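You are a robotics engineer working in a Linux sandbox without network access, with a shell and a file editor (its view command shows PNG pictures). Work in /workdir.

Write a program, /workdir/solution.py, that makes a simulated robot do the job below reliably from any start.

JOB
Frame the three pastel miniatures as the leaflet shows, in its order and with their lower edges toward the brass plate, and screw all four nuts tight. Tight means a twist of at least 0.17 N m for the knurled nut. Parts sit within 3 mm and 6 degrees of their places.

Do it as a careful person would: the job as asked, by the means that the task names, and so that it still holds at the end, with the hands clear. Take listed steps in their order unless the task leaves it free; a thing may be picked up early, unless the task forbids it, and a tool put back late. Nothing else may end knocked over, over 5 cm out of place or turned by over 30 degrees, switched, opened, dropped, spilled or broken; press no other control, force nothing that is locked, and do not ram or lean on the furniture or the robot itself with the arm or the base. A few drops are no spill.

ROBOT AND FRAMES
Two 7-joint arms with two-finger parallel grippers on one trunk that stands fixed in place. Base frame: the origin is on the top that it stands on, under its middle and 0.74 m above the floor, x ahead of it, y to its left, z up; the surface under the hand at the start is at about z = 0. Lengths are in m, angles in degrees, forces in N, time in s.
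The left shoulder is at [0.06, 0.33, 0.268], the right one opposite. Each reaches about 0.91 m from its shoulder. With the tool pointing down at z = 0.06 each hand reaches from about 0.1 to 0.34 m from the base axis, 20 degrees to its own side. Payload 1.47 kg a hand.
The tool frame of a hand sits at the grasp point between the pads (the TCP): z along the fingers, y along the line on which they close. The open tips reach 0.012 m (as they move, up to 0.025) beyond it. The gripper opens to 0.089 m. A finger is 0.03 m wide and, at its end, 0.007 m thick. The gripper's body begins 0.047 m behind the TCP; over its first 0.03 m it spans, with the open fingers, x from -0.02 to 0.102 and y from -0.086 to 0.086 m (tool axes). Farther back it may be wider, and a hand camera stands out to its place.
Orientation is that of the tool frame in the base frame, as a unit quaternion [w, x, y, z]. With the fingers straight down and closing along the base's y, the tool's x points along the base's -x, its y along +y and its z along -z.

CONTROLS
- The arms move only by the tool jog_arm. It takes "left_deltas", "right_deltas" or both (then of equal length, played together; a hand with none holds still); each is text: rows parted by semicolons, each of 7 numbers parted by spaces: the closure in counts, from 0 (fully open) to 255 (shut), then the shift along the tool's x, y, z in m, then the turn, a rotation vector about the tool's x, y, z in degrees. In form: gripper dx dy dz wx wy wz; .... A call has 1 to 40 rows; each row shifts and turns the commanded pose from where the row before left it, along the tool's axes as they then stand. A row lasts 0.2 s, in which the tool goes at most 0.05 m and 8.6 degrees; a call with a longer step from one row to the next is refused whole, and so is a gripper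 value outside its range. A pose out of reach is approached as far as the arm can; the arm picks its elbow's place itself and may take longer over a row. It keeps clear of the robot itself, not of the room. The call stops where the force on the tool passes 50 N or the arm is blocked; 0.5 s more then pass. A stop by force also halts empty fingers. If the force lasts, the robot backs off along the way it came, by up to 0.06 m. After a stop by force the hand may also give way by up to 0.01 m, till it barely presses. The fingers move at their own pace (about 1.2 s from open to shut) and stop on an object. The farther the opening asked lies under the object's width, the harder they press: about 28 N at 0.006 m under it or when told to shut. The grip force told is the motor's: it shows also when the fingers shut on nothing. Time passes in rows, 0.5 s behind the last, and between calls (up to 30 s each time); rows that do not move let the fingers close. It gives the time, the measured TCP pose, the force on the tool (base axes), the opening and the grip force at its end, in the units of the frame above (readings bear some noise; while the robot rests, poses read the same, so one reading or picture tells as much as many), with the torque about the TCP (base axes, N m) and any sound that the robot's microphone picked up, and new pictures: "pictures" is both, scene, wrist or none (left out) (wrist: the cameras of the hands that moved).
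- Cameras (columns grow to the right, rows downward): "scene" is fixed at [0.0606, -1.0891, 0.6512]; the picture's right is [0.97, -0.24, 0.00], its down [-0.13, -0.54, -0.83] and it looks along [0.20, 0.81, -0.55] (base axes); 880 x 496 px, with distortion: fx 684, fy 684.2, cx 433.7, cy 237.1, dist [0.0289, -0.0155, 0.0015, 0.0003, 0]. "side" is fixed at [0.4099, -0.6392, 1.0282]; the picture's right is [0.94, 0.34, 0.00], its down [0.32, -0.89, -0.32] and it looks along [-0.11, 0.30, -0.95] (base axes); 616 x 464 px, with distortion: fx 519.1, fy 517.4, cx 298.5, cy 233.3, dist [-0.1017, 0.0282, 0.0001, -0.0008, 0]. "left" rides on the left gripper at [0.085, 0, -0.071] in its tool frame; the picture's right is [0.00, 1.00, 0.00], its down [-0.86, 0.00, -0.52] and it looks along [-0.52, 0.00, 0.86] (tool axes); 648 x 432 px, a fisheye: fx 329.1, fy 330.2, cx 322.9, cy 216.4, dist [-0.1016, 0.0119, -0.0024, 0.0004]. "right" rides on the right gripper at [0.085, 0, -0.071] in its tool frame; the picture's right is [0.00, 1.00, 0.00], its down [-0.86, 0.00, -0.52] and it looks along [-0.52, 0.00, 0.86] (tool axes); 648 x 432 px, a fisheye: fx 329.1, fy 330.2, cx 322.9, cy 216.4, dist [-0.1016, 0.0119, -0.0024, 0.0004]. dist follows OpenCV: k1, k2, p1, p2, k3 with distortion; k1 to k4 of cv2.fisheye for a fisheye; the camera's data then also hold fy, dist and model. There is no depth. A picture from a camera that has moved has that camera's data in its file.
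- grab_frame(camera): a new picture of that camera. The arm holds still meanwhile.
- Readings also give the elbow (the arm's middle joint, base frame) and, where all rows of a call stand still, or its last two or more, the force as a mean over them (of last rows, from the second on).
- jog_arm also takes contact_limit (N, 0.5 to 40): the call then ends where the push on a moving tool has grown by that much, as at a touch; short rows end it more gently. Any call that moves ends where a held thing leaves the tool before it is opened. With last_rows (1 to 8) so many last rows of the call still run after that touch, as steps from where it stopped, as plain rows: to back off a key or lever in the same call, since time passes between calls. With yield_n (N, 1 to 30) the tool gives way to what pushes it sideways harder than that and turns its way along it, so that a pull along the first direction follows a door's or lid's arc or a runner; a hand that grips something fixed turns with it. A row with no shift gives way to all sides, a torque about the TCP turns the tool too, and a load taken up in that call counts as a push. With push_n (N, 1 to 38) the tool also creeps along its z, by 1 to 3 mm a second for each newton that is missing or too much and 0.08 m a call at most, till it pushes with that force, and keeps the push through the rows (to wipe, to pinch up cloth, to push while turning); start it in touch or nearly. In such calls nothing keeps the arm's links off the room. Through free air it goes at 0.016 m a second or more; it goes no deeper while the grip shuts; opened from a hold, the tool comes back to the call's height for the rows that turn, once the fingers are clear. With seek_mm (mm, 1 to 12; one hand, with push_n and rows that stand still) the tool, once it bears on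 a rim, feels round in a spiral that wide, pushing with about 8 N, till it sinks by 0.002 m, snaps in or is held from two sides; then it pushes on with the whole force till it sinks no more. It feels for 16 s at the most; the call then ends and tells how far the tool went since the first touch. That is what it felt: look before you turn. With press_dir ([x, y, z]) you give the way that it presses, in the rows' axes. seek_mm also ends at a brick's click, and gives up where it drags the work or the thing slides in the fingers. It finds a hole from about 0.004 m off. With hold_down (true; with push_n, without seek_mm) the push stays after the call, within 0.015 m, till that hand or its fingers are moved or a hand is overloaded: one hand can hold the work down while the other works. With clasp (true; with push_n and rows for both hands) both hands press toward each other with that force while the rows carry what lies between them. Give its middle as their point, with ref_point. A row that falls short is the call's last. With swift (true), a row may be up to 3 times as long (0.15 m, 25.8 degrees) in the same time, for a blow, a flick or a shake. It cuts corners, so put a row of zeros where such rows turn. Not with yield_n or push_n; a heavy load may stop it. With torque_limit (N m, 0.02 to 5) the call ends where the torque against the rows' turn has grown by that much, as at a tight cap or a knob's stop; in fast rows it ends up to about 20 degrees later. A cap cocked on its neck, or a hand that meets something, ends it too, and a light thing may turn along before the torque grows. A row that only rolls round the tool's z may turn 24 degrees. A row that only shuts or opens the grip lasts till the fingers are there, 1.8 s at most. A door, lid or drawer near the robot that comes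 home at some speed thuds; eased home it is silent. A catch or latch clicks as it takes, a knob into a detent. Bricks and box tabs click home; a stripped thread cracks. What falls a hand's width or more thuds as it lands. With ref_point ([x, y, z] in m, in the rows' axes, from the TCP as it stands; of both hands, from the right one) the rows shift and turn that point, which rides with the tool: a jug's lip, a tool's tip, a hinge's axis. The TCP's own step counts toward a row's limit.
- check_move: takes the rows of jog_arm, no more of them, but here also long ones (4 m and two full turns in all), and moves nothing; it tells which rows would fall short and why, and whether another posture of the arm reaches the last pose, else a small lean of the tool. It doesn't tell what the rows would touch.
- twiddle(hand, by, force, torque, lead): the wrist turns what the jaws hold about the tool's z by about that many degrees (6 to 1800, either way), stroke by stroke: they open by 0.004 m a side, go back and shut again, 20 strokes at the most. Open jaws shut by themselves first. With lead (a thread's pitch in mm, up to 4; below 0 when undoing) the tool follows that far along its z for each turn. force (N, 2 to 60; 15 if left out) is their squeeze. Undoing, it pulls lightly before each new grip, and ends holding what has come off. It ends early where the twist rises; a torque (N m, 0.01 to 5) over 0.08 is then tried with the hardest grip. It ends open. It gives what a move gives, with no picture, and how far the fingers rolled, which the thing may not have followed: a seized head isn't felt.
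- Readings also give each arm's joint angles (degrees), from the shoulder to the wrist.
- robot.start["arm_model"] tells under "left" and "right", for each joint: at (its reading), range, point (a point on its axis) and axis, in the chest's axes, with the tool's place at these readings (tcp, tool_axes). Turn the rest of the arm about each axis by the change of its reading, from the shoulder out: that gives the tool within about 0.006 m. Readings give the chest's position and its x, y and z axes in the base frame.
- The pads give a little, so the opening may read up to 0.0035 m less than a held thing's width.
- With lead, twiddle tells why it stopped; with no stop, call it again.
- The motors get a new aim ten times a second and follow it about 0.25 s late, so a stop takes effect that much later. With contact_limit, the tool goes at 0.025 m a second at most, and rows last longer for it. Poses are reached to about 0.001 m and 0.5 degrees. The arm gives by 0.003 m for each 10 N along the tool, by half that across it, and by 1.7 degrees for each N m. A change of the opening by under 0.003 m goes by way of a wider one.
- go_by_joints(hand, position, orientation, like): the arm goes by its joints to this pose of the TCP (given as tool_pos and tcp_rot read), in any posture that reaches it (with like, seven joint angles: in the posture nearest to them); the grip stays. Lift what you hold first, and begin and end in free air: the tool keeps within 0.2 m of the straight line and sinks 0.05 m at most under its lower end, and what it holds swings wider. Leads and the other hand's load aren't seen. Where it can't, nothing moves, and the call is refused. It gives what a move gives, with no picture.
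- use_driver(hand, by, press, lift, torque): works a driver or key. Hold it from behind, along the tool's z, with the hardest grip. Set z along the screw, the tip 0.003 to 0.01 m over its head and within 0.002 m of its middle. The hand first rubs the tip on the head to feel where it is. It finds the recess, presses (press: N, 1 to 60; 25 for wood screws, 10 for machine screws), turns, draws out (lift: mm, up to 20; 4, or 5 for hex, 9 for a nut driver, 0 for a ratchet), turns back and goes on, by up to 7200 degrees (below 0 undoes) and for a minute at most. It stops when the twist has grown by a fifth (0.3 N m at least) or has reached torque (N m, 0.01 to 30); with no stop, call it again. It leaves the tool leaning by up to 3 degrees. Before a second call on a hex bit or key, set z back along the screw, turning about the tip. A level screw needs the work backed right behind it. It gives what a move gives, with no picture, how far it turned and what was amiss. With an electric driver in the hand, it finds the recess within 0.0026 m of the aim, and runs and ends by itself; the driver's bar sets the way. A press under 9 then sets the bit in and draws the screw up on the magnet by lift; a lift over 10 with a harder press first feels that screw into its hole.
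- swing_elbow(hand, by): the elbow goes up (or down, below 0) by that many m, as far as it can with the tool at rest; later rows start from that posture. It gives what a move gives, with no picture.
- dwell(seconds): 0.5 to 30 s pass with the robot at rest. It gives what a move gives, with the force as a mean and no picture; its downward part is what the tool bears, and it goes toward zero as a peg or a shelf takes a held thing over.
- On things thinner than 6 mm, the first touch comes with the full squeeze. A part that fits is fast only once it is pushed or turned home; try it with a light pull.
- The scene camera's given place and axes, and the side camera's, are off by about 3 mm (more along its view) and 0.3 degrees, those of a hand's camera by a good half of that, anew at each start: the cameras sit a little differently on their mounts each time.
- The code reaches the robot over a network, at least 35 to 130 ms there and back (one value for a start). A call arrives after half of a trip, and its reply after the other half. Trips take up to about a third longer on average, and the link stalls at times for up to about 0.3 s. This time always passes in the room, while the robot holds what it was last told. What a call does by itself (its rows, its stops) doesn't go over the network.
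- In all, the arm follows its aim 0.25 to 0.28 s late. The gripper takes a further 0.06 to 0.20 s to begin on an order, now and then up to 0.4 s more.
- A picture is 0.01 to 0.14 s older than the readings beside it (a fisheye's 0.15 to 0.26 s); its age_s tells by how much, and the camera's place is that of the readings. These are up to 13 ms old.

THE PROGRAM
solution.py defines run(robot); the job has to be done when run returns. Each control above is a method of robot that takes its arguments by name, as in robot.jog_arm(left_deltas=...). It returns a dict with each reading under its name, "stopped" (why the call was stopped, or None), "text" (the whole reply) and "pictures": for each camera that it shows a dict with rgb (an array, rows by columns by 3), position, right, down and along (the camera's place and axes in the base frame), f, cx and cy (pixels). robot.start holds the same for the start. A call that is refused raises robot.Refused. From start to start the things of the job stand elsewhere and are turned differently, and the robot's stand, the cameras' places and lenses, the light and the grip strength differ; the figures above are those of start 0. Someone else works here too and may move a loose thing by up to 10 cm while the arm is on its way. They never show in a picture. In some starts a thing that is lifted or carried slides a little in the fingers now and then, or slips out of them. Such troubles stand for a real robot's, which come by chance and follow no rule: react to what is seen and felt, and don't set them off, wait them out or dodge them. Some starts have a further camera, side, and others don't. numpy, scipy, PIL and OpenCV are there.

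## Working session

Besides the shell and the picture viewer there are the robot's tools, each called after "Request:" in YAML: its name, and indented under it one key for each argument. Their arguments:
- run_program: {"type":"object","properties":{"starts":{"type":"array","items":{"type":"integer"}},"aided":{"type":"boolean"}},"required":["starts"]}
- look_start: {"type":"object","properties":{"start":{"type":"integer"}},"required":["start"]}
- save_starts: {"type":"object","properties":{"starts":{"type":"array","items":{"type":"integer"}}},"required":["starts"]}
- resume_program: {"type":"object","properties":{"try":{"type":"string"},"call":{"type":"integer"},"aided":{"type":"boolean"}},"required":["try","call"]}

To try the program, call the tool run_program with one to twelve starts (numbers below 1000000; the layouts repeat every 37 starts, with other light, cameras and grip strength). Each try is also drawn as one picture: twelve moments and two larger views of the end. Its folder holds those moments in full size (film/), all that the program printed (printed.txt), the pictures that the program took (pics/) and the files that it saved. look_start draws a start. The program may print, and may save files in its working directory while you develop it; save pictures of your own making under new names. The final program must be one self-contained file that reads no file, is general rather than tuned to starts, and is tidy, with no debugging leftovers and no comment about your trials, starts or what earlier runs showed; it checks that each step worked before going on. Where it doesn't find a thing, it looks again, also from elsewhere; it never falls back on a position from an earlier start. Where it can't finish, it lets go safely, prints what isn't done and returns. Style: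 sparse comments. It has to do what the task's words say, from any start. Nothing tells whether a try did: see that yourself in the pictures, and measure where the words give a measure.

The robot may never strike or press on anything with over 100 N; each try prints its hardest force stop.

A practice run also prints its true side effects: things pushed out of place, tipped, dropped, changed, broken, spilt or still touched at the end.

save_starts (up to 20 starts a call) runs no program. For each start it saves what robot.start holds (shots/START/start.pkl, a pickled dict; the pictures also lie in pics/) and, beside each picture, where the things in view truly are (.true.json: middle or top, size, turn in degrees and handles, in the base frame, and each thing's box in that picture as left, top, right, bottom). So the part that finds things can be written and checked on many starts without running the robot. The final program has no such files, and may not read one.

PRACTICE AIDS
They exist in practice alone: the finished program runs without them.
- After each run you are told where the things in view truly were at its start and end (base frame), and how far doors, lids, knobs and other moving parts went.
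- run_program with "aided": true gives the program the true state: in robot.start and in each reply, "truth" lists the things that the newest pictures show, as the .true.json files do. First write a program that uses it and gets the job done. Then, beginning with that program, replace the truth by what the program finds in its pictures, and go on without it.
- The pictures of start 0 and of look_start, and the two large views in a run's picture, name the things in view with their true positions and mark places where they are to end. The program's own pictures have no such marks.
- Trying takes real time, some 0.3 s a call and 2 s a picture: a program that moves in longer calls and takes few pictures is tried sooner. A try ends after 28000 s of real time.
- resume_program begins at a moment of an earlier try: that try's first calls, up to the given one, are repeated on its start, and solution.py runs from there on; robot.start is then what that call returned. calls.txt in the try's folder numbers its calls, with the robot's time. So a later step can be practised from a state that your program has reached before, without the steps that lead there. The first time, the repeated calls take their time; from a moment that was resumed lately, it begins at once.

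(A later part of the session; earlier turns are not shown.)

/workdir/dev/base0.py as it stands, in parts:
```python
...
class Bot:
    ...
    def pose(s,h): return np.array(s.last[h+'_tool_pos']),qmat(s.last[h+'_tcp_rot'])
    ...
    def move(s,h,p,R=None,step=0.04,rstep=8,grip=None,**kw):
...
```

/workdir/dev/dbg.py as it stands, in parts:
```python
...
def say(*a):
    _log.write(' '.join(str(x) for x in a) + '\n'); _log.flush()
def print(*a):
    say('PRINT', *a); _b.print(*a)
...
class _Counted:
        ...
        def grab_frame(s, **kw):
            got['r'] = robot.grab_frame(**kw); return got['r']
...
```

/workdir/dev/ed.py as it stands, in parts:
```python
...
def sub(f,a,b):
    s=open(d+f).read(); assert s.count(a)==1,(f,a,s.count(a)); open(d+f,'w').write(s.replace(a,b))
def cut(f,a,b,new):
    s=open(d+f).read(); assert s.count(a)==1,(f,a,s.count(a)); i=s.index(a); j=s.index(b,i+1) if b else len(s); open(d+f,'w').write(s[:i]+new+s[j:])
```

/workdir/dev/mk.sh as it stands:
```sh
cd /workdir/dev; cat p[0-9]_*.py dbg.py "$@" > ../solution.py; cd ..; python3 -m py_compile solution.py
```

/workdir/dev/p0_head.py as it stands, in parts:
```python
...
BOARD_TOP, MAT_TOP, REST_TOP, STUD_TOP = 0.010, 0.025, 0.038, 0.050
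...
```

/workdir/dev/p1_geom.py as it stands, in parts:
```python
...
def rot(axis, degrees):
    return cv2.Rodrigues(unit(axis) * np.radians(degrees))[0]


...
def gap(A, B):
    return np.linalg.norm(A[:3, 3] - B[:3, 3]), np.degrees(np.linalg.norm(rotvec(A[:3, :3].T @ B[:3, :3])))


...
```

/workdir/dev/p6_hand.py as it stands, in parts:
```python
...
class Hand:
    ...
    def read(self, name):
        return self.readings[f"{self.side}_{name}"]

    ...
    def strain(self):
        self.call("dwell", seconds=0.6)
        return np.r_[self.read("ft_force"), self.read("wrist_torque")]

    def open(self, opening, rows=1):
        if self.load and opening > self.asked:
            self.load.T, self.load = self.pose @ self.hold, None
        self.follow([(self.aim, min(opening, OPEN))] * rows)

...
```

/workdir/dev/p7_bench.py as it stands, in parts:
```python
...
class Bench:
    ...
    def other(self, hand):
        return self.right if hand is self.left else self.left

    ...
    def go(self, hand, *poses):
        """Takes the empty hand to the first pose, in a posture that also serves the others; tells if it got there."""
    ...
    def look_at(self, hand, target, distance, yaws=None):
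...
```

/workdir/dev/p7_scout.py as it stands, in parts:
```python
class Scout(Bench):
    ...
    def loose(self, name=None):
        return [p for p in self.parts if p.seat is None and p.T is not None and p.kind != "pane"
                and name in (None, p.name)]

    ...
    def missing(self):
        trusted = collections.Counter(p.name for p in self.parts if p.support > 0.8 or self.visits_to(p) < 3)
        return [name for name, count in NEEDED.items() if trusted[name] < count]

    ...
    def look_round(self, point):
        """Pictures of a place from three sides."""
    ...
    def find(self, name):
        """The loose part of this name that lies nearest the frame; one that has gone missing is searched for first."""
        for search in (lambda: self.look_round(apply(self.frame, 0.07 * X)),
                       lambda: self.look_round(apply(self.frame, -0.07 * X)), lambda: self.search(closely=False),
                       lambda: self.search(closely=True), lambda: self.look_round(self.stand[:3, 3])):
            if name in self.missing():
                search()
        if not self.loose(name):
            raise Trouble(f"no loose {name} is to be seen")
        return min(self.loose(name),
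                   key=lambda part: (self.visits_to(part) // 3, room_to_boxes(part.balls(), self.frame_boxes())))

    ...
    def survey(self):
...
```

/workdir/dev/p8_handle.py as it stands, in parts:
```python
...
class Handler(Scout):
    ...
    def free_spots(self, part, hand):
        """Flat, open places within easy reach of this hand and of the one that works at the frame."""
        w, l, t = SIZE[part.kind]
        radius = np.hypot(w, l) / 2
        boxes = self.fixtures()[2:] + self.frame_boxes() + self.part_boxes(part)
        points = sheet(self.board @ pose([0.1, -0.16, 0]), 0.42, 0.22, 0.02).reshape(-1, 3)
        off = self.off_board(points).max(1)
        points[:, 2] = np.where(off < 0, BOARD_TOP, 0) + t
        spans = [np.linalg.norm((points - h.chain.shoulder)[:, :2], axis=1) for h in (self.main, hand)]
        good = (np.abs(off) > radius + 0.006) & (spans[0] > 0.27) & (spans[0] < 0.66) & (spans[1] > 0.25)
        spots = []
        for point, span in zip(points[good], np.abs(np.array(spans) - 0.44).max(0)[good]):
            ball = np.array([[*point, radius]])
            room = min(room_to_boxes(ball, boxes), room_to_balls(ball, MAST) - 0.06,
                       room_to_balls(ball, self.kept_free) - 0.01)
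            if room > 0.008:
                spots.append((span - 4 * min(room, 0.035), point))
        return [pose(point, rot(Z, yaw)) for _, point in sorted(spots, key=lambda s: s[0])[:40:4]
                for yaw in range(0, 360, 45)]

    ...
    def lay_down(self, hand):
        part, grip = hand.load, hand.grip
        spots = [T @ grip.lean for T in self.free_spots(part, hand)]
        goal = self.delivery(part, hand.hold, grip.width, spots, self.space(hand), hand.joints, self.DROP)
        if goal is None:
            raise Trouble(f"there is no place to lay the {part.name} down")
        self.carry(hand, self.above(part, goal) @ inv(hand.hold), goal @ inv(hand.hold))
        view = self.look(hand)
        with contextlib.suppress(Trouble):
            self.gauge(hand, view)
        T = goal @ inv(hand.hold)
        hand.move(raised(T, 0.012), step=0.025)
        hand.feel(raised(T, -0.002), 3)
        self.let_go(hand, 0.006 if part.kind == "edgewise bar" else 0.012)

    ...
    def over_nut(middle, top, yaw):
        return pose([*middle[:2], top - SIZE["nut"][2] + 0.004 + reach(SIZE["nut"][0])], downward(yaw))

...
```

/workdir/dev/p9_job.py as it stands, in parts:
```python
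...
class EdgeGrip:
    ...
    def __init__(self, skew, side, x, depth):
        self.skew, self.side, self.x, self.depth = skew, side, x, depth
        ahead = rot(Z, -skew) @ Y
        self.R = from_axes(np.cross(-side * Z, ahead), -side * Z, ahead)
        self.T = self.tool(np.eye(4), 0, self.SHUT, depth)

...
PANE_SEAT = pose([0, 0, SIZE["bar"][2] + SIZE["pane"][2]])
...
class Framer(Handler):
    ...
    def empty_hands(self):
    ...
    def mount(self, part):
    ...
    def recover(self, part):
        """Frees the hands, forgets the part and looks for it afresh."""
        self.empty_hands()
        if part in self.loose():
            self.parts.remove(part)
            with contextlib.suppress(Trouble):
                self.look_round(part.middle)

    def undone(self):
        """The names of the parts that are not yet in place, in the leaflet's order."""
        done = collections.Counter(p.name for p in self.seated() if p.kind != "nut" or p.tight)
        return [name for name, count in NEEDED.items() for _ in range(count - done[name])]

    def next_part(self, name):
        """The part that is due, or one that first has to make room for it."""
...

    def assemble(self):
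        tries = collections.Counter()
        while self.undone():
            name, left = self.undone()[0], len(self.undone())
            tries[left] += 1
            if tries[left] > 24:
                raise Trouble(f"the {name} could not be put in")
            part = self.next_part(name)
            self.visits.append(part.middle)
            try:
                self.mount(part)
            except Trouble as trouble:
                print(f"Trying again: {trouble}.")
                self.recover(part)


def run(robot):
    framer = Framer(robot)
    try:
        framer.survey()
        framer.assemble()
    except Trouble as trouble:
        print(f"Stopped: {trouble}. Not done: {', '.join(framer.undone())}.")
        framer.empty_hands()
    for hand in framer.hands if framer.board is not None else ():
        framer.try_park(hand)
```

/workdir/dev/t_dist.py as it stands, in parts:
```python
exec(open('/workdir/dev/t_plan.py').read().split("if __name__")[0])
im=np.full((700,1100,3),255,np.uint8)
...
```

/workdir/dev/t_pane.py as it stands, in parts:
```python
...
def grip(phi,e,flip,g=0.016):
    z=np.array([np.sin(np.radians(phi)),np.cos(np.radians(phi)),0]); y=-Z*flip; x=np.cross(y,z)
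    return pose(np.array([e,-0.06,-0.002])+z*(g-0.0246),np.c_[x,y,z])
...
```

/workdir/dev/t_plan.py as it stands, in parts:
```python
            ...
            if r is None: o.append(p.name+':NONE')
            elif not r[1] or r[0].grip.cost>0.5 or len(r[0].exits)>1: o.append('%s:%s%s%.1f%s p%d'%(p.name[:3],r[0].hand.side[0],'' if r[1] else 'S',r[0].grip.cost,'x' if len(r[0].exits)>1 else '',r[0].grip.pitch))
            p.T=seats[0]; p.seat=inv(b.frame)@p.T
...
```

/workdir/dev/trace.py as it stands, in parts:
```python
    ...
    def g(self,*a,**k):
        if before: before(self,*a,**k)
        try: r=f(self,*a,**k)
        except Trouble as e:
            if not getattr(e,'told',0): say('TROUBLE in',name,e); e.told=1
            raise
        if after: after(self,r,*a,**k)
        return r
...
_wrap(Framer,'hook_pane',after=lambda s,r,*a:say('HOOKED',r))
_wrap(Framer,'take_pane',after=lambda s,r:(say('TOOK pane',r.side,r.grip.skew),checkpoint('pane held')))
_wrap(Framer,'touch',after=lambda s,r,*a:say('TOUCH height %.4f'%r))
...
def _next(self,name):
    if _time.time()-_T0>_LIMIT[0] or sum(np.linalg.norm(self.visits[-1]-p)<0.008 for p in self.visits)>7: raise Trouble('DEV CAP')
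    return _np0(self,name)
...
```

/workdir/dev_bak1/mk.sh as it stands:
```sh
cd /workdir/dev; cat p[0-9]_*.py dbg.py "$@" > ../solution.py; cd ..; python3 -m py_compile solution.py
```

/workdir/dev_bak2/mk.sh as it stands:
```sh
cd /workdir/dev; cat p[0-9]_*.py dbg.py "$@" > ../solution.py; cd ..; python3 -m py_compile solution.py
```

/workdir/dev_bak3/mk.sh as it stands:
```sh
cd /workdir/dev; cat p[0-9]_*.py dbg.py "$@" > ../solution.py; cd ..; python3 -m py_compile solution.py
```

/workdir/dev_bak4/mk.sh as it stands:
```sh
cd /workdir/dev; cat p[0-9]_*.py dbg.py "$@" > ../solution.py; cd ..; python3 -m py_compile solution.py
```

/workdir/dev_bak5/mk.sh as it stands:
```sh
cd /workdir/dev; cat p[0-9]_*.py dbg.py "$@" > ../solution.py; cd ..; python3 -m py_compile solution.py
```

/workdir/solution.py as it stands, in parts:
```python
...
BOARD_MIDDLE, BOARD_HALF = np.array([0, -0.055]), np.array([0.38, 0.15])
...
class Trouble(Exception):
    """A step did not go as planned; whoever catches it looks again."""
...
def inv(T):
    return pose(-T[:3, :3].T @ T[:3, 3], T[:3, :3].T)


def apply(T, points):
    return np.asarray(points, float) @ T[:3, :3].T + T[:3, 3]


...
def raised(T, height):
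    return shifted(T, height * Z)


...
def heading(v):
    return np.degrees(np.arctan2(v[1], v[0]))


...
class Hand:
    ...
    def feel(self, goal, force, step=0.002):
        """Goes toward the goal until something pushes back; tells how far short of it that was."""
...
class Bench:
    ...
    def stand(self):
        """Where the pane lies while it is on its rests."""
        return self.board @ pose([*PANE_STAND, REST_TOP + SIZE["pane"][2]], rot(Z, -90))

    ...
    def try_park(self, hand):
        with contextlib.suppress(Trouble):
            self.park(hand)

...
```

```bash
cd /workdir/dev; python3 - <<'E'
from ed import *
cut('p7_scout.py','''        for search in (lambda: self.look_round(apply(self.frame, 0.07 * X)),''','''        if not self.loose(name):''','''        searches = [(self.look_round, apply(self.frame, x * X)) for x in (0.07, -0.07)]
        searches += [(self.search, False), (self.search, True), (self.look_round, self.stand[:3, 3])]
        searches += [(self.look_round, apply(self.board, [x, y, 0])) for x in (0.62, -0.62) for y in (-0.28, 0.02)]
        for search, where in searches:
            if name in self.missing():
                search(where)
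''')
sub('p7_scout.py','for search, where in searches:\n            if name in self.missing():\n                search(where)','for search, how in searches:\n            if name in self.missing():\n                search(how)')
sub('p8_handle.py','hand.feel(raised(T, -0.002), 3)\n        self.let_go','hand.feel(raised(T, -0.006 if isinstance(grip, RoughGrip) else -0.002), 3)\n        self.let_go')
sub('p8_handle.py','spots.append((span - 4 * min(room, 0.035), point))','''outward = abs(apply(inv(self.board), point)[1] - BOARD_MIDDLE[1])
                spots.append((span - 4 * min(room, 0.035) + 0.1 * outward, point))''')
sub('p9_job.py','self.skew, self.side, self.x, self.depth = skew, side, x, depth','self.side, self.x, self.depth = side, x, depth')
sub('trace.py','r.grip.skew','round(90-heading(r.grip.R[:,2]))')
cut('p9_job.py','    def assemble(self):',None,'''    def assemble(self):
        tries, searches = collections.Counter(), collections.Counter()
        while self.undone():
            name, left, part = self.undone()[0], len(self.undone()), None
            tries[left] += 1
            if tries[left] > 24 or searches[left] > 1:
                raise Trouble(f"the {name} could not be put in")
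            try:
                part = self.next_part(name)
                self.visits.append(part.middle)
                self.mount(part)
            except Trouble as trouble:
                print(f"Setback: {trouble}.")
                searches[left] += part is None
                self.recover(part)


def run(robot):
    framer = Framer(robot)
    try:
        framer.survey()
        framer.assemble()
    except Exception as trouble:
        print(f"Stopped: {trouble}. Not done: {', '.join(framer.undone())}.")
        framer.empty_hands()
    for hand in framer.hands if framer.board is not None else ():
        framer.try_park(hand)
''')
sub('trace.py',"raise Trouble('DEV CAP')","raise RuntimeError('DEV CAP')")
sub('t_plan.py','g.skew','90-heading(g.R[:,2])')
sub('t_plan.py',"r[0].grip.cost>0.5","getattr(r[0].grip,'cost',99)>0.5")
sub('t_plan.py',"r[0].grip.cost,","getattr(r[0].grip,'cost',99),")
sub('t_plan.py',"r[0].grip.pitch","getattr(r[0].grip,'pitch',999)")
E
cd ..; cat dev/p[0-9]_*.py > solution.py; python3 dev/lint.py | tail -3; (timeout 560 python3 dev/t_plan.py $(seq 0 18) > /tmp/p1.txt 2>&1 & timeout 560 python3 dev/t_plan.py $(seq 19 36) > /tmp/p2.txt 2>&1; wait); cat /tmp/p1.txt /tmp/p2.txt | cut -c1-170
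```

```text
unused local far_edge_outline {'eye'}
undefined set()
long [] lines 2378
0 4.1s [40, -120] sun:r2.5 p-15 bar:r0.8 p0 pane:l28/180/-2 nut:rS3.0 p-30
1 1.2s [120, -120] moo:l1.6 p0 pane:l-10/0/1
2 5.9s [40, -120] sun:r2.5 p15 bir:r2.5 p-15 moo:r1.4 p0 bar:r1.7 p-15 pane:l28/180/-2 nut:rS1.7 p-15
3 2.2s [120, -120] bir:l0.5x p0 pane:l-10/0/1
4 8.8s [40, -120] sun:r3.0 p-30 bir:r1.7 p15 moo:r1.7 p-15 bar:r2.7 p15 pane:l34/180/4 [rest nut 30/34 0.8] nut:rS1.8 p15
5 1.4s [50, -120] sun:r1.7 p-15 bir:r1.3 p0 bar:r1.7 p15 pane:r20/180/-1
6 1.2s [120, -120] moo:l0.8 p0 bar:l1.4 p0 pane:l-10/0/1 [rest nut 31/36 1.0] nut:lS0.8 p0
7 1.9s [90, -120] bir:r1.7 p-15 moo:r1.7 p-15 pane:l20/180/-1
8 2.7s [40, -120] bir:rS3.6 p-30 pane:l28/180/10
9 5.3s [40, -120] moo:r0.8 p0 bar:r2.0 p-15 pane:l28/180/-2 nut:rS3.0 p30
10 3.1s [90, -120] moo:r1.7 p-15 pane:l20/180/-1 [rest nut 34/40 0.3] nut:rS3.7 p-45
11 1.8s [120, -120] bir:l1.4x p0 moo:l2.2x p0 pane:l-10/0/1 nut:lS6.3 p-75
12 1.8s [50, -120] bar:r1.7 p-15 pane:r20/180/-1 [rest nut 36/42 0.7] nut:rS3.7 p45
13 2.2s [40, -120] bir:r1.7 p0 pane:l28/180/-2 nut:lS1.7 p-15
14 5.2s [90, -120] sun:r1.3 p0 bir:r1.7 p-15 [rest moonlight 13/10 -0.6] moo:rS4.8 p-45 pane:l34/180/-14
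15 5.8s [40, -120] bir:r1.7 p-15 moo:r1.8 p-15 pane:l28/180/-27 [rest nut 38/42 0.6] nut:lS3.0x p-30
16 3.1s [120, -120] bir:r1.7 p-15 moo:r2.5 p0 pane:l28/180/-2 nut:lS1.8x p-15
17 8.7s [90, -120] sun:r1.7 p-15 bir:r0.8 p0 moo:r1.7 p-15 pane:l20/180/-1 nut:rS2.7x p30 nut:rS3.0 p-30
18 5.1s [40, -120] sun:r1.7 p15 moo:r1.7 p0 pane:l28/180/-2 nut:rS3.0 p30 [rest nut 37/31 1.8] nut:rS0.8 p0
19 1.7s [120, -120] bir:l1.7 p-15 pane:l-10/0/1 nut:lS1.7 p15
20 4.1s [40, -120] sun:rS4.8 p-45 bir:r1.4 p0 moo:r0.5x p0 pane:l28/180/-2 [rest nut 42/34 2.2] nut:rS0.8 p0
21 4.1s [120, -120] sun:r1.7x p15 moo:r1.7 p-15 bar:r1.7 p-15 pane:l28/180/-2
22 4.6s [40, -120] moo:r1.7 p-15 pane:l28/180/-2 nut:lS0.5x p0
23 1.2s [50, -120] pane:r20/180/-1 [rest nut 30/34 0.9] nut:rS0.8 p0
24 7.5s [120, -120] bir:l1.7 p-15 moo:l1.3 p0 pane:l-35/0/27
25 3.7s [40, -120] sun:r3.0 p-30 bir:r0.5x p0 pane:l28/180/-2
26 3.9s [50, -120] sun:r2.2x p0 bar:r1.4 p0 pane:r20/180/-1 nut:rS1.7 p-15
27 2.0s [50, -120] pane:r20/180/-1 [rest nut 36/30 1.7] nut:rS0.8 p0 nut:rS6.3 p-75
28 3.8s [50, -120] bar:r1.4 p0 bar:r1.4 p0 pane:r20/180/-1 nut:rS1.7 p15
29 6.1s [40, -120] moo:lS3.5 p-30 pane:l20/180/11 nut:rS1.7 p-15
30 7.5s [40, -120] bir:r1.3 p0 moo:r3.0 p-30 pane:l28/180/-2 nut:rS1.7 p-15 nut:lS1.7x p-15
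31 3.7s [50, -120] bar:r1.4 p0 pane:r20/180/-1 nut:rS1.7 p15
32 1.1s [120, -120] sun:l1.8 p-15 pane:l-10/0/1
33 3.4s [120, -120] moo:l1.7x p-15 pane:l-27/0/27
34 7.3s [90, -120] moo:r1.3x p0 pane:l20/180/-1 nut:rS1.7 p-15
35 1.4s [30, -120] sun:r1.7 p0 bir:r1.7 p-15 pane:l34/180/-2
36 9.3s [40, -120] sun:r3.0 p-30 moo:r1.7 p-15 pane:l28/180/-2 nut:lS1.7x p-15
```

```bash
cd /workdir; cp solution.py dev/final_v1.py; python3 -c "
import random; random.seed(2212); L=list(range(37)); random.shuffle(L); S=[l+37*random.randrange(10,20000) for l in L]; print(S); print(L)"
```

```text
[659606, 209135, 581942, 441092, 514521, 96274, 246918, 658994, 563396, 136551, 237788, 73676, 626628, 420018, 219198, 475774, 433458, 446652, 449555, 639411, 298387, 395696, 354388, 290177, 558738, 334718, 527131, 609213, 78100, 443421, 410609, 705150, 112539, 151320, 21865, 490299, 627589]
[7, 11, 6, 15, 36, 0, 17, 24, 34, 21, 26, 9, 33, 31, 10, 28, 3, 25, 5, 14, 19, 18, 2, 23, 1, 16, 29, 8, 30, 13, 20, 4, 22, 27, 35, 12, 32]
```

Request:
run_program:
  starts: [659606,209135,581942,441092,514521,96274]

```text
start 659606: the program ran to its end; ended at 1333 s after 497 calls; force stops 0; side effects: none; picture: runs/044_start659606/film.png
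truly, at the start (base frame, m): sunset miniature middle [0.466, -0.397, 0.016], turned 125.0 degrees; birch miniature middle [0.229, -0.279, 0.016], turned 47.0 degrees; moonlight miniature middle [0.141, -0.132, 0.006], turned -28.0 degrees; spacer bar middle [0.273, -0.55, 0.017], turned -104.0 degrees; spacer bar middle [0.485, -0.514, 0.017], turned -177.0 degrees; acrylic pane middle [0.373, 0.075, 0.04], turned 0.0 degrees; knurled nut middle [0.411, -0.548, 0.018], turned -59.0 degrees; knurled nut middle [0.357, -0.398, 0.018], turned 134.0 degrees; knurled nut middle [0.311, -0.087, 0.018], turned -97.0 degrees; knurled nut middle [0.318, -0.485, 0.018], turned -56.0 degrees; frame back middle [0.428, -0.2, 0.03], turned -90.0 degrees; leaflet middle [0.642, -0.2, 0.133], turned -91.0 degrees; framing work board middle [0.373, -0.2, 0.019], turned -90.0 degrees
truly, at the end (base frame, m): sunset miniature middle [0.429, -0.13, 0.028], turned -90.0 degrees; birch miniature middle [0.428, -0.202, 0.028], turned -91.0 degrees; moonlight miniature middle [0.428, -0.274, 0.028], turned -91.0 degrees; spacer bar middle [0.423, -0.321, 0.031], turned 90.0 degrees; spacer bar middle [0.425, -0.083, 0.031], turned 90.0 degrees; acrylic pane middle [0.425, -0.202, 0.04], turned -90.0 degrees; knurled nut middle [0.47, -0.083, 0.05], turned -83.0 degrees; knurled nut middle [0.468, -0.321, 0.05], turned 115.0 degrees; knurled nut middle [0.38, -0.082, 0.05], turned -118.0 degrees; knurled nut middle [0.378, -0.32, 0.05], turned -80.0 degrees
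Setback: the birch cannot reach its seat.

start 209135: the program ran to its end; ended at 1345 s after 494 calls; force stops 0; side effects: none; picture: runs/044_start209135/film.png
truly, at the start (base frame, m): sunset miniature middle [0.295, -0.221, 0.016], turned 101.0 degrees; birch miniature middle [0.38, 0.523, 0.016], turned -137.0 degrees; moonlight miniature middle [0.385, 0.332, 0.016], turned 69.0 degrees; spacer bar middle [0.409, -0.035, 0.017], turned 103.0 degrees; spacer bar middle [0.25, -0.113, 0.017], turned 2.0 degrees; acrylic pane middle [0.373, 0.425, 0.04], turned 0.0 degrees; knurled nut middle [0.292, -0.013, 0.018], turned 167.0 degrees; knurled nut middle [0.181, -0.125, 0.008], turned -83.0 degrees; knurled nut middle [0.209, -0.017, 0.012], turned 90.0 degrees; knurled nut middle [0.198, 0.113, 0.008], turned 118.0 degrees; frame back middle [0.428, 0.15, 0.03], turned -90.0 degrees; leaflet middle [0.641, 0.155, 0.133], turned -90.0 degrees; framing work board middle [0.373, 0.15, 0.019], turned -90.0 degrees
truly, at the end (base frame, m): sunset miniature middle [0.426, 0.222, 0.028], turned -90.0 degrees; birch miniature middle [0.426, 0.15, 0.028], turned -90.0 degrees; moonlight miniature middle [0.426, 0.079, 0.028], turned -90.0 degrees; spacer bar middle [0.423, 0.27, 0.031], turned 90.0 degrees; spacer bar middle [0.421, 0.032, 0.031], turned -91.0 degrees; acrylic pane middle [0.423, 0.152, 0.04], turned 90.0 degrees; knurled nut middle [0.377, 0.27, 0.05], turned 149.0 degrees; knurled nut middle [0.467, 0.27, 0.05], turned -105.0 degrees; knurled nut middle [0.466, 0.032, 0.05], turned 173.0 degrees

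start 581942: the program ran to its end; ended at 1456 s after 578 calls; force stops 0; side effects: none; picture: runs/044_start581942/film.png
truly, at the start (base frame, m): sunset miniature middle [0.391, -0.22, 0.016], turned -21.0 degrees; birch miniature middle [0.312, 0.29, 0.016], turned 32.0 degrees; moonlight miniature middle [0.215, 0.111, 0.013], turned -180.0 degrees; spacer bar middle [0.122, 0.067, 0.007], turned 0.0 degrees; spacer bar middle [0.463, -0.089, 0.017], turned 95.0 degrees; acrylic pane middle [0.373, 0.425, 0.04], turned 0.0 degrees; knurled nut middle [0.213, -0.196, 0.012], turned 103.0 degrees; knurled nut middle [0.359, -0.012, 0.018], turned -54.0 degrees; knurled nut middle [0.453, -0.04, 0.018], turned -14.0 degrees; knurled nut middle [0.303, -0.042, 0.018], turned -115.0 degrees; frame back middle [0.428, 0.15, 0.03], turned -90.0 degrees; framing work board middle [0.373, 0.15, 0.019], turned -90.0 degrees; leaflet middle [0.638, 0.15, 0.133], turned -90.0 degrees
truly, at the end (base frame, m): sunset miniature middle [0.427, 0.222, 0.028], turned -92.0 degrees; birch miniature middle [0.425, 0.15, 0.028], turned -92.0 degrees; moonlight miniature middle [0.424, 0.079, 0.028], turned -92.0 degrees; spacer bar middle [0.418, 0.031, 0.031], turned -92.0 degrees; spacer bar middle [0.424, 0.269, 0.031], turned 88.0 degrees; acrylic pane middle [0.421, 0.15, 0.04], turned 88.0 degrees; knurled nut middle [0.47, 0.268, 0.05], turned 166.0 degrees; knurled nut middle [0.38, 0.271, 0.05], turned -78.0 degrees; knurled nut middle [0.463, 0.03, 0.05], turned -35.0 degrees; knurled nut middle [0.373, 0.033, 0.05], turned -140.0 degrees
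Setback: the bar is not where it was seen.
Setback: the nut is not where it was seen.

start 441092: the program ran to its end; ended at 2045 s after 991 calls; force stops 0; side effects: none; picture: runs/044_start441092/film.png
truly, at the start (base frame, m): sunset miniature middle [0.358, -0.615, 0.016], turned 30.0 degrees; birch miniature middle [0.191, -0.186, 0.011], turned -40.0 degrees; moonlight miniature middle [0.184, -0.471, 0.011], turned 39.0 degrees; spacer bar middle [0.422, -0.472, 0.017], turned 6.0 degrees; spacer bar middle [0.475, -0.598, 0.017], turned 167.0 degrees; acrylic pane middle [0.373, 0.025, 0.04], turned 0.0 degrees; knurled nut middle [0.312, -0.243, 0.018], turned 61.0 degrees; knurled nut middle [0.321, -0.463, 0.018], turned 28.0 degrees; knurled nut middle [0.215, -0.27, 0.013], turned 45.0 degrees; knurled nut middle [0.294, -0.291, 0.018], turned -42.0 degrees; leaflet middle [0.642, -0.249, 0.133], turned -92.0 degrees; frame back middle [0.428, -0.25, 0.03], turned -90.0 degrees; framing work board middle [0.373, -0.25, 0.019], turned -90.0 degrees
truly, at the end (base frame, m): sunset miniature middle [0.43, -0.178, 0.028], turned -90.0 degrees; birch miniature middle [0.43, -0.251, 0.028], turned -90.0 degrees; moonlight miniature middle [0.429, -0.322, 0.028], turned -90.0 degrees; spacer bar middle [0.426, -0.132, 0.031], turned -90.0 degrees; spacer bar middle [0.425, -0.369, 0.031], turned 90.0 degrees; acrylic pane middle [0.425, -0.251, 0.04], turned -90.0 degrees; knurled nut middle [0.381, -0.131, 0.05], turned 36.0 degrees; knurled nut middle [0.38, -0.369, 0.05], turned 2.0 degrees; knurled nut middle [0.471, -0.131, 0.05], turned 10.0 degrees; knurled nut middle [0.47, -0.369, 0.05], turned -61.0 degrees
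Setback: the sunset slipped out of the fingers.
Setback: the nut slipped out of the fingers.
Setback: the nut is not where it was seen.
Setback: the nut is not where it was seen.
Setback: the nut is not where it was seen.

start 514521: the program ran to its end; ended at 1538 s after 647 calls; force stops 0; side effects: none; picture: runs/044_start514521/film.png
truly, at the start (base frame, m): sunset miniature middle [0.217, -0.363, 0.014], turned 60.0 degrees; birch miniature middle [0.214, -0.086, 0.014], turned 139.0 degrees; moonlight miniature middle [0.184, -0.184, 0.011], turned 65.0 degrees; spacer bar middle [0.437, -0.466, 0.017], turned -79.0 degrees; spacer bar middle [0.471, -0.56, 0.017], turned 48.0 degrees; acrylic pane middle [0.373, 0.025, 0.04], turned 0.0 degrees; knurled nut middle [0.172, -0.275, 0.008], turned 119.0 degrees; knurled nut middle [0.312, -0.358, 0.018], turned -165.0 degrees; knurled nut middle [0.313, -0.402, 0.018], turned -165.0 degrees; knurled nut middle [0.299, -0.223, 0.018], turned -58.0 degrees; frame back middle [0.428, -0.25, 0.03], turned -90.0 degrees; framing work board middle [0.373, -0.25, 0.019], turned -90.0 degrees; leaflet middle [0.648, -0.231, 0.133], turned -89.0 degrees
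truly, at the end (base frame, m): sunset miniature middle [0.431, -0.181, 0.028], turned -90.0 degrees; birch miniature middle [0.43, -0.253, 0.028], turned -90.0 degrees; moonlight miniature middle [0.431, -0.324, 0.028], turned -90.0 degrees; spacer bar middle [0.427, -0.134, 0.031], turned -90.0 degrees; spacer bar middle [0.426, -0.371, 0.031], turned -90.0 degrees; acrylic pane middle [0.428, -0.252, 0.04], turned -90.0 degrees; knurled nut middle [0.472, -0.134, 0.05], turned 137.0 degrees; knurled nut middle [0.382, -0.133, 0.05], turned 170.0 degrees; knurled nut middle [0.471, -0.372, 0.05], turned 174.0 degrees; knurled nut middle [0.381, -0.371, 0.05], turned 7.0 degrees
Setback: the birch slipped out of the fingers.
Setback: a loose part has to be moved out of the hand's way.
Setback: the nut is not where it was seen.
Setback: the nut slipped out of the fingers.

start 96274: the program ran to its end; ended at 1294 s after 463 calls; force stops 0; side effects: none; picture: runs/044_start96274/film.png
truly, at the start (base frame, m): sunset miniature middle [0.185, -0.234, 0.011], turned -121.0 degrees; birch miniature middle [0.252, -0.145, 0.016], turned -100.0 degrees; moonlight miniature middle [0.288, -0.25, 0.016], turned -90.0 degrees; spacer bar middle [0.444, -0.559, 0.017], turned -102.0 degrees; spacer bar middle [0.265, -0.446, 0.017], turned 31.0 degrees; acrylic pane middle [0.373, 0.025, 0.04], turned 0.0 degrees; knurled nut middle [0.441, -0.408, 0.018], turned -7.0 degrees; knurled nut middle [0.208, -0.348, 0.008], turned 40.0 degrees; knurled nut middle [0.192, -0.539, 0.008], turned -121.0 degrees; knurled nut middle [0.296, -0.593, 0.018], turned -168.0 degrees; leaflet middle [0.643, -0.251, 0.133], turned -92.0 degrees; frame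 back middle [0.428, -0.25, 0.03], turned -90.0 degrees; framing work board middle [0.373, -0.25, 0.019], turned -90.0 degrees
truly, at the end (base frame, m): sunset miniature middle [0.431, -0.179, 0.028], turned -91.0 degrees; birch miniature middle [0.43, -0.251, 0.028], turned -92.0 degrees; moonlight miniature middle [0.429, -0.323, 0.028], turned -91.0 degrees; spacer bar middle [0.423, -0.37, 0.031], turned 89.0 degrees; spacer bar middle [0.429, -0.133, 0.031], turned -91.0 degrees; acrylic pane middle [0.427, -0.25, 0.04], turned -92.0 degrees; knurled nut middle [0.384, -0.131, 0.05], turned -29.0 degrees; knurled nut middle [0.469, -0.371, 0.05], turned 108.0 degrees; knurled nut middle [0.474, -0.133, 0.05], turned -145.0 degrees; knurled nut middle [0.379, -0.369, 0.05], turned 168.0 degrees
```

View /workdir/runs/044_start209135/film.png

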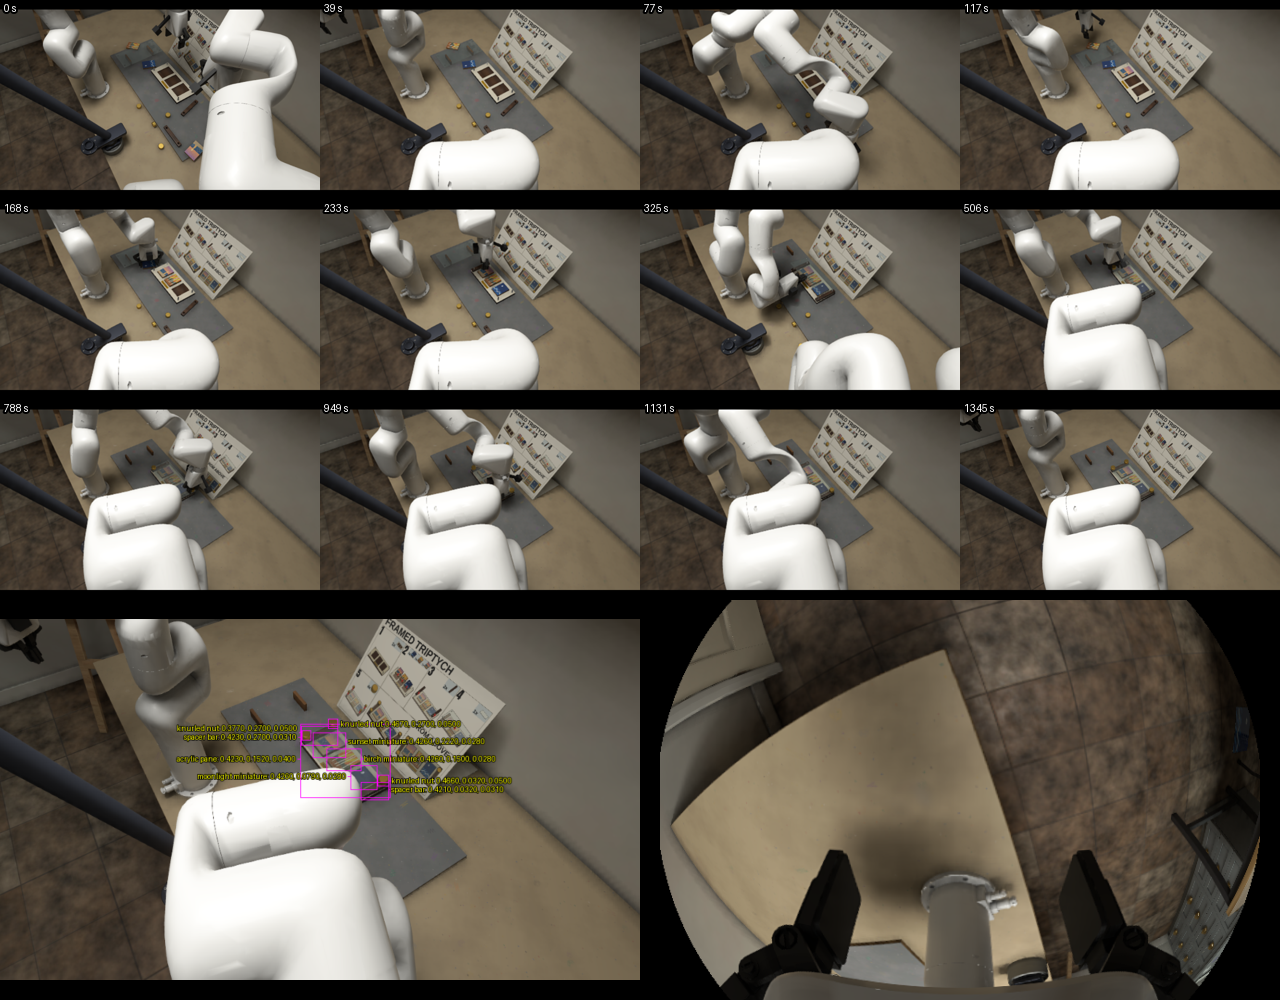

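```bash
cd /workdir; ls runs/044_start209135 runs/044_start209135/film; ls runs/044_start209135/pics | tail -5; grep -n twiddle runs/044_start209135/calls.txt; tail -5 runs/044_start209135/calls.txt
```

```text
runs/044_start209135:
calls.txt
film
film.png
pics
printed.txt
solution.py

runs/044_start209135/film:
00_0s.png
01_39s.png
02_77s.png
03_117s.png
04_168s.png
05_233s.png
06_325s.png
07_506s.png
08_788s.png
09_949s.png
10_1131s.png
11_1345s.png
520_left.png
527_left.json
527_left.png
530_left.json
530_left.png
325:325 506.1 s twiddle
326:326 567.0 s twiddle
327:327 611.8 s twiddle
407:407 787.6 s twiddle
408:408 850.8 s twiddle
409:409 900.5 s twiddle
410:410 913.1 s twiddle
446:446 1011.4 s twiddle
447:447 1072.9 s twiddle
448:448 1117.8 s twiddle
484:484 1225.1 s twiddle
485:485 1286.5 s twiddle
486:486 1332.2 s twiddle
490 1336.6 s jog_arm
491 1339.6 s jog_arm
492 1341.0 s jog_arm
493 1342.9 s go_by_joints
494 1345.0 s go_by_joints
```

```bash
cd /workdir; cat > dev/e18.py <<'E'

def run(robot):
    robot.start = dict(robot.start); robot.start['arm_model'] = _pk.load(open('/workdir/shots/11/start.pkl', 'rb'))['arm_model']
    b = Framer(robot); b.frame = pose([0.4222, 0.151, MAT_TOP], rot(Z, -90.3)); b.board = pose([0.428, 0.15, 0], rot(Z, -90))
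    b.leaflet = pose([0.641, 0.155, 0], rot(Z, -90)) @ pose([0, -0.0955, 0.006])
    b.pane.seat = PANE_SEAT; b.pane.T = b.frame @ PANE_SEAT; h = b.main; b.other(h).parked = True
    def truth():
        r = h.robot.grab_frame(camera=h.side)['truth']; r = r.get('things') if isinstance(r, dict) else r
        return [(t['name'][:5], t['centre'], t['yaw']) for t in r if t['name'].split()[0] in ('knurled', 'frame')]
    h.asked = h.read('opening'); h.open(0.04); b.look_at(h, b.frame[:3, 3], 0.24); seen = truth(); say('SEEN', seen)
    for name, c, yaw in seen:
        if name != 'knurl': continue
        for turn in (0, 90, -90, 180):
            T = b.over_nut(np.array(c), 0.058, heading(h.aim[:3, 0]) + turn)
            if b.go(h, raised(T, 0.04), T, T @ pose(R=rot(Z, 30))): break
        h.move(raised(T, 0.018)); h.feel(T, 4); say('NUT', c, truth()); z0 = np.mean([h.strain()[5] for _ in range(4)])
        h.open(0.01, rows=4)
        for i in range(14):
            h.move(h.aim @ pose(R=rot(Z, 0.5 if i < 8 else 1.5))); tz = np.mean([h.strain()[5] for _ in range(2)]) - z0
            say('  STEP', i, 'turn %.1f' % gap(T, h.pose)[1], 'twist %.3f' % tz)
            if abs(tz) > 0.2: break
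        say('AFTER', truth()); h.open(0.04, rows=3); h.move(raised(h.aim, 0.05))
E
sh dev/mk.sh e18.py
```

```text
(no output)
```

Request:
resume_program:
  try: "044_start209135"
  call: 494
  aided: true

```text
start 209135: the program ran to its end; ended at 1591 s after 222 calls; force stops 0; side effects: none; picture: runs/045_start209135/film.png
truly, at the start (base frame, m): sunset miniature middle [0.295, -0.221, 0.016], turned 101.0 degrees; birch miniature middle [0.38, 0.523, 0.016], turned -137.0 degrees; moonlight miniature middle [0.385, 0.332, 0.016], turned 69.0 degrees; spacer bar middle [0.409, -0.035, 0.017], turned 103.0 degrees; spacer bar middle [0.25, -0.113, 0.017], turned 2.0 degrees; acrylic pane middle [0.373, 0.425, 0.04], turned 0.0 degrees; knurled nut middle [0.292, -0.013, 0.018], turned 167.0 degrees; knurled nut middle [0.181, -0.125, 0.008], turned -83.0 degrees; knurled nut middle [0.209, -0.017, 0.012], turned 90.0 degrees; knurled nut middle [0.198, 0.113, 0.008], turned 118.0 degrees; frame back middle [0.428, 0.15, 0.03], turned -90.0 degrees; leaflet middle [0.641, 0.155, 0.133], turned -90.0 degrees; framing work board middle [0.373, 0.15, 0.019], turned -90.0 degrees
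truly, at the end (base frame, m): sunset miniature middle [0.427, 0.222, 0.028], turned -91.0 degrees; birch miniature middle [0.426, 0.15, 0.028], turned -91.0 degrees; moonlight miniature middle [0.425, 0.078, 0.028], turned -91.0 degrees; spacer bar middle [0.424, 0.269, 0.031], turned 90.0 degrees; spacer bar middle [0.42, 0.032, 0.031], turned -91.0 degrees; acrylic pane middle [0.423, 0.151, 0.04], turned 89.0 degrees; knurled nut middle [0.378, 0.27, 0.05], turned 146.0 degrees; knurled nut middle [0.468, 0.269, 0.05], turned -106.0 degrees; knurled nut middle [0.466, 0.031, 0.05], turned 171.0 degrees; knurled nut middle [0.376, 0.032, 0.05], turned 96.0 degrees; frame back middle [0.422, 0.151, 0.03], turned -91.0 degrees; framing work board middle [0.373, 0.15, 0.019], turned -90.0 degrees; leaflet middle [0.641, 0.155, 0.133], turned -90.0 degrees
```

```bash
cd /workdir; cp dev/final_v1.py solution.py; grep -E "SEEN|NUT|STEP|AFTER" runs/045*/log.txt | cut -c1-300
```

```text
SEEN [('knurl', [0.377, 0.27, 0.05], 149.0), ('knurl', [0.467, 0.27, 0.05], -105.0), ('knurl', [0.466, 0.032, 0.05], 173.0), ('knurl', [0.376, 0.032, 0.05], 97.0), ('frame', [0.422, 0.151, 0.03], -90.0)]
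NUT [0.377, 0.27, 0.05] [('knurl', [0.377, 0.27, 0.05], 149.0), ('knurl', [0.467, 0.27, 0.05], -105.0), ('knurl', [0.466, 0.032, 0.05], 173.0), ('knurl', [0.376, 0.032, 0.05], 97.0), ('frame', [0.422, 0.151, 0.03], -90.0)]
  STEP 0 turn 0.4 twist 0.142
  STEP 1 turn 0.9 twist 0.077
  STEP 2 turn 1.3 twist 0.102
  STEP 3 turn 1.7 twist 0.092
  STEP 4 turn 2.2 twist 0.113
  STEP 5 turn 2.7 twist 0.098
  STEP 6 turn 3.3 twist 0.128
  STEP 7 turn 3.7 twist 0.122
  STEP 8 turn 5.4 twist 0.107
  STEP 9 turn 6.8 twist 0.098
  STEP 10 turn 8.3 twist 0.107
  STEP 11 turn 9.7 twist 0.122
  STEP 12 turn 11.4 twist 0.023
  STEP 13 turn 13.0 twist 0.052
AFTER [('knurl', [0.377, 0.271, 0.05], 146.0), ('knurl', [0.467, 0.27, 0.05], -105.0), ('knurl', [0.466, 0.032, 0.05], 172.0), ('knurl', [0.376, 0.033, 0.05], 97.0), ('frame', [0.421, 0.152, 0.03], -90.0)]
NUT [0.467, 0.27, 0.05] [('knurl', [0.377, 0.271, 0.05], 146.0), ('knurl', [0.467, 0.27, 0.05], -105.0), ('knurl', [0.466, 0.032, 0.05], 172.0), ('knurl', [0.376, 0.033, 0.05], 97.0), ('frame', [0.421, 0.152, 0.03], -90.0)]
  STEP 0 turn 0.4 twist 0.010
  STEP 1 turn 0.9 twist 0.080
  STEP 2 turn 1.2 twist 0.115
  STEP 3 turn 1.8 twist 0.060
  STEP 4 turn 2.2 twist 0.095
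  STEP 5 turn 2.8 twist 0.040
  STEP 6 turn 3.2 twist 0.065
  STEP 7 turn 3.9 twist -0.005
  STEP 8 turn 5.4 twist 0.035
  STEP 9 turn 6.9 twist 0.060
  STEP 10 turn 8.4 twist 0.020
  STEP 11 turn 9.8 twist 0.055
  STEP 12 turn 11.1 twist 0.085
  STEP 13 turn 12.7 twist 0.065
AFTER [('knurl', [0.377, 0.27, 0.05], 146.0), ('knurl', [0.467, 0.27, 0.05], -106.0), ('knurl', [0.465, 0.032, 0.05], 172.0), ('knurl', [0.375, 0.032, 0.05], 97.0), ('frame', [0.421, 0.151, 0.03], -91.0)]
NUT [0.466, 0.032, 0.05] [('knurl', [0.377, 0.27, 0.05], 146.0), ('knurl', [0.467, 0.27, 0.05], -106.0), ('knurl', [0.465, 0.032, 0.05], 172.0), ('knurl', [0.375, 0.033, 0.05], 97.0), ('frame', [0.421, 0.151, 0.03], -91.0)]
  STEP 0 turn 0.6 twist 0.092
  STEP 1 turn 1.0 twist 0.037
  STEP 2 turn 1.4 twist 0.062
  STEP 3 turn 1.7 twist 0.077
  STEP 4 turn 2.2 twist 0.058
  STEP 5 turn 2.8 twist 0.082
  STEP 6 turn 3.2 twist 0.107
  STEP 7 turn 3.7 twist 0.072
  STEP 8 turn 5.4 twist 0.023
  STEP 9 turn 6.8 twist 0.082
  STEP 10 turn 8.3 twist 0.048
  STEP 11 turn 10.1 twist 0.072
  STEP 12 turn 11.4 twist 0.117
  STEP 13 turn 12.8 twist 0.107
AFTER [('knurl', [0.378, 0.27, 0.05], 146.0), ('knurl', [0.468, 0.27, 0.05], -106.0), ('knurl', [0.466, 0.032, 0.05], 171.0), ('knurl', [0.376, 0.032, 0.05], 97.0), ('frame', [0.422, 0.151, 0.03], -91.0)]
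NUT [0.376, 0.032, 0.05] [('knurl', [0.378, 0.27, 0.05], 146.0), ('knurl', [0.468, 0.27, 0.05], -106.0), ('knurl', [0.466, 0.032, 0.05], 171.0), ('knurl', [0.376, 0.032, 0.05], 97.0), ('frame', [0.422, 0.151, 0.03], -91.0)]
  STEP 0 turn 0.5 twist 0.040
  STEP 1 turn 0.9 twist 0.065
  STEP 2 turn 1.4 twist 0.025
  STEP 3 turn 2.0 twist 0.030
  STEP 4 turn 2.4 twist 0.035
  STEP 5 turn 3.0 twist -0.055
  STEP 6 turn 3.5 twist -0.015
  STEP 7 turn 4.0 twist 0.030
  STEP 8 turn 5.5 twist 0.060
  STEP 9 turn 6.9 twist 0.105
  STEP 10 turn 8.3 twist 0.125
  STEP 11 turn 9.6 twist 0.135
  STEP 12 turn 11.1 twist 0.140
  STEP 13 turn 12.7 twist 0.150
AFTER [('knurl', [0.378, 0.27, 0.05], 146.0), ('knurl', [0.468, 0.269, 0.05], -106.0), ('knurl', [0.466, 0.031, 0.051], 171.0), ('knurl', [0.376, 0.032, 0.051], 96.0), ('frame', [0.422, 0.151, 0.031], -91.0)]
```

```bash
cd /workdir; grep -l twiddle dev/e*.py dev/old/* 2>/dev/null; grep -h " twi " runs/03[07]*/log.txt | cut -c1-290 | head -16; grep -h " twi " runs/0*/log.txt | sed 's/.*F \[[^]]*\] *//; s/{.*//' | sort | uniq -c
```

```text
dev/e10.py
    r twi #286 533s [ 0.2838 -0.1326  0.0719] o0.0377 F [0.4, -0.1, 0.4]   {'fingers rolled': 900.0, 'strokes': 6} tighten<screw_on<mount
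    r twi #287 594s [ 0.2835 -0.1325  0.0689] o0.0379 F [1.2, 0.0, 0.2]   {'fingers rolled': 900.0, 'strokes': 6} tighten<screw_on<mount
    r twi #288 639s [ 0.2836 -0.1317  0.0676] o0.0379 F [0.1, -0.6, -0.8]  the twist at the wrist rose to the torque asked for {'fingers rolled': 379.0, 'strokes': 5} tighten<screw_on<mount
    r twi #358 799s [ 0.3717 -0.3714  0.0728] o0.0380 F [-0.4, 0.5, 0.1]   {'fingers rolled': 900.0, 'strokes': 7} tighten<screw_on<mount
    r twi #359 863s [ 0.3704 -0.3715  0.07  ] o0.0380 F [0.6, 0.6, -0.1]   {'fingers rolled': 900.0, 'strokes': 7} tighten<screw_on<mount
    r twi #360 900s [ 0.3706 -0.3719  0.0688] o0.0380 F [0.0, -0.3, -0.9]  the twist at the wrist rose to the torque asked for {'fingers rolled': 379.0, 'strokes': 5} tighten<screw_on<mount
    r twi #394 1008s [ 0.2802 -0.3702  0.0722] o0.0379 F [0.0, -0.3, -0.1]   {'fingers rolled': 900.0, 'strokes': 7} tighten<screw_on<mount
    r twi #395 1069s [ 0.2802 -0.3708  0.0695] o0.0379 F [0.6, -0.3, 0.2]   {'fingers rolled': 900.0, 'strokes': 7} tighten<screw_on<mount
    r twi #396 1107s [ 0.2799 -0.3707  0.0678] o0.0379 F [-0.3, -0.3, 0.4]  the twist at the wrist rose to the torque asked for {'fingers rolled': 365.0, 'strokes': 5} tighten<screw_on<mount
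    r twi #671 1620s [ 0.3698 -0.1326  0.0707] o0.0380 F [0.8, 0.6, -0.8]   {'fingers rolled': 900.0, 'strokes': 6} tighten<screw_on<mount
    r twi #672 1682s [ 0.3688 -0.1317  0.069 ] o0.0380 F [-0.7, 0.1, 0.4]   {'fingers rolled': 900.0, 'strokes': 6} tighten<screw_on<mount
    r twi #673 1720s [ 0.3685 -0.1332  0.0676] o0.0380 F [-0.2, 0.3, -0.8]  the twist at the wrist rose to the torque asked for {'fingers rolled': 364.0, 'strokes': 4} tighten<screw_on<mount
    r twi #297 507s [ 0.4337 -0.1763  0.0722] o0.0378 F [0.0, -0.6, -0.8]   {'fingers rolled': 900.0, 'strokes': 6} tighten<screw_on<mount
    r twi #298 568s [ 0.4341 -0.1765  0.0699] o0.0378 F [0.8, 0.4, -0.7]   {'fingers rolled': 900.0, 'strokes': 6} tighten<screw_on<mount
    r twi #299 606s [ 0.4344 -0.1762  0.0684] o0.0378 F [0.2, -0.8, -1.0]  the twist at the wrist rose to the torque asked for {'fingers rolled': 382.0, 'strokes': 4} tighten<screw_on<mount
    r twi #484 907s [ 0.6645 -0.2813  0.0719] o0.0380 F [0.2, -0.8, 0.1]   {'fingers rolled': 900.0, 'strokes': 7} tighten<screw_on<mount
    223 
      1 it turns too hard, or the strokes slip, at about 0.50 N m 
      1 the grip shut on nothing 
     40 the twist at the wrist rose to the torque asked for 
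```

```bash
cd /workdir; for d in runs/01[0-9]*/ runs/02[0-4]*/; do n=$(grep -c twiddle $d/calls.txt); [ $n -gt 0 ] && echo $d $n; done
```

```text
runs/020_start0/ 3
runs/023_start0/ 7
```

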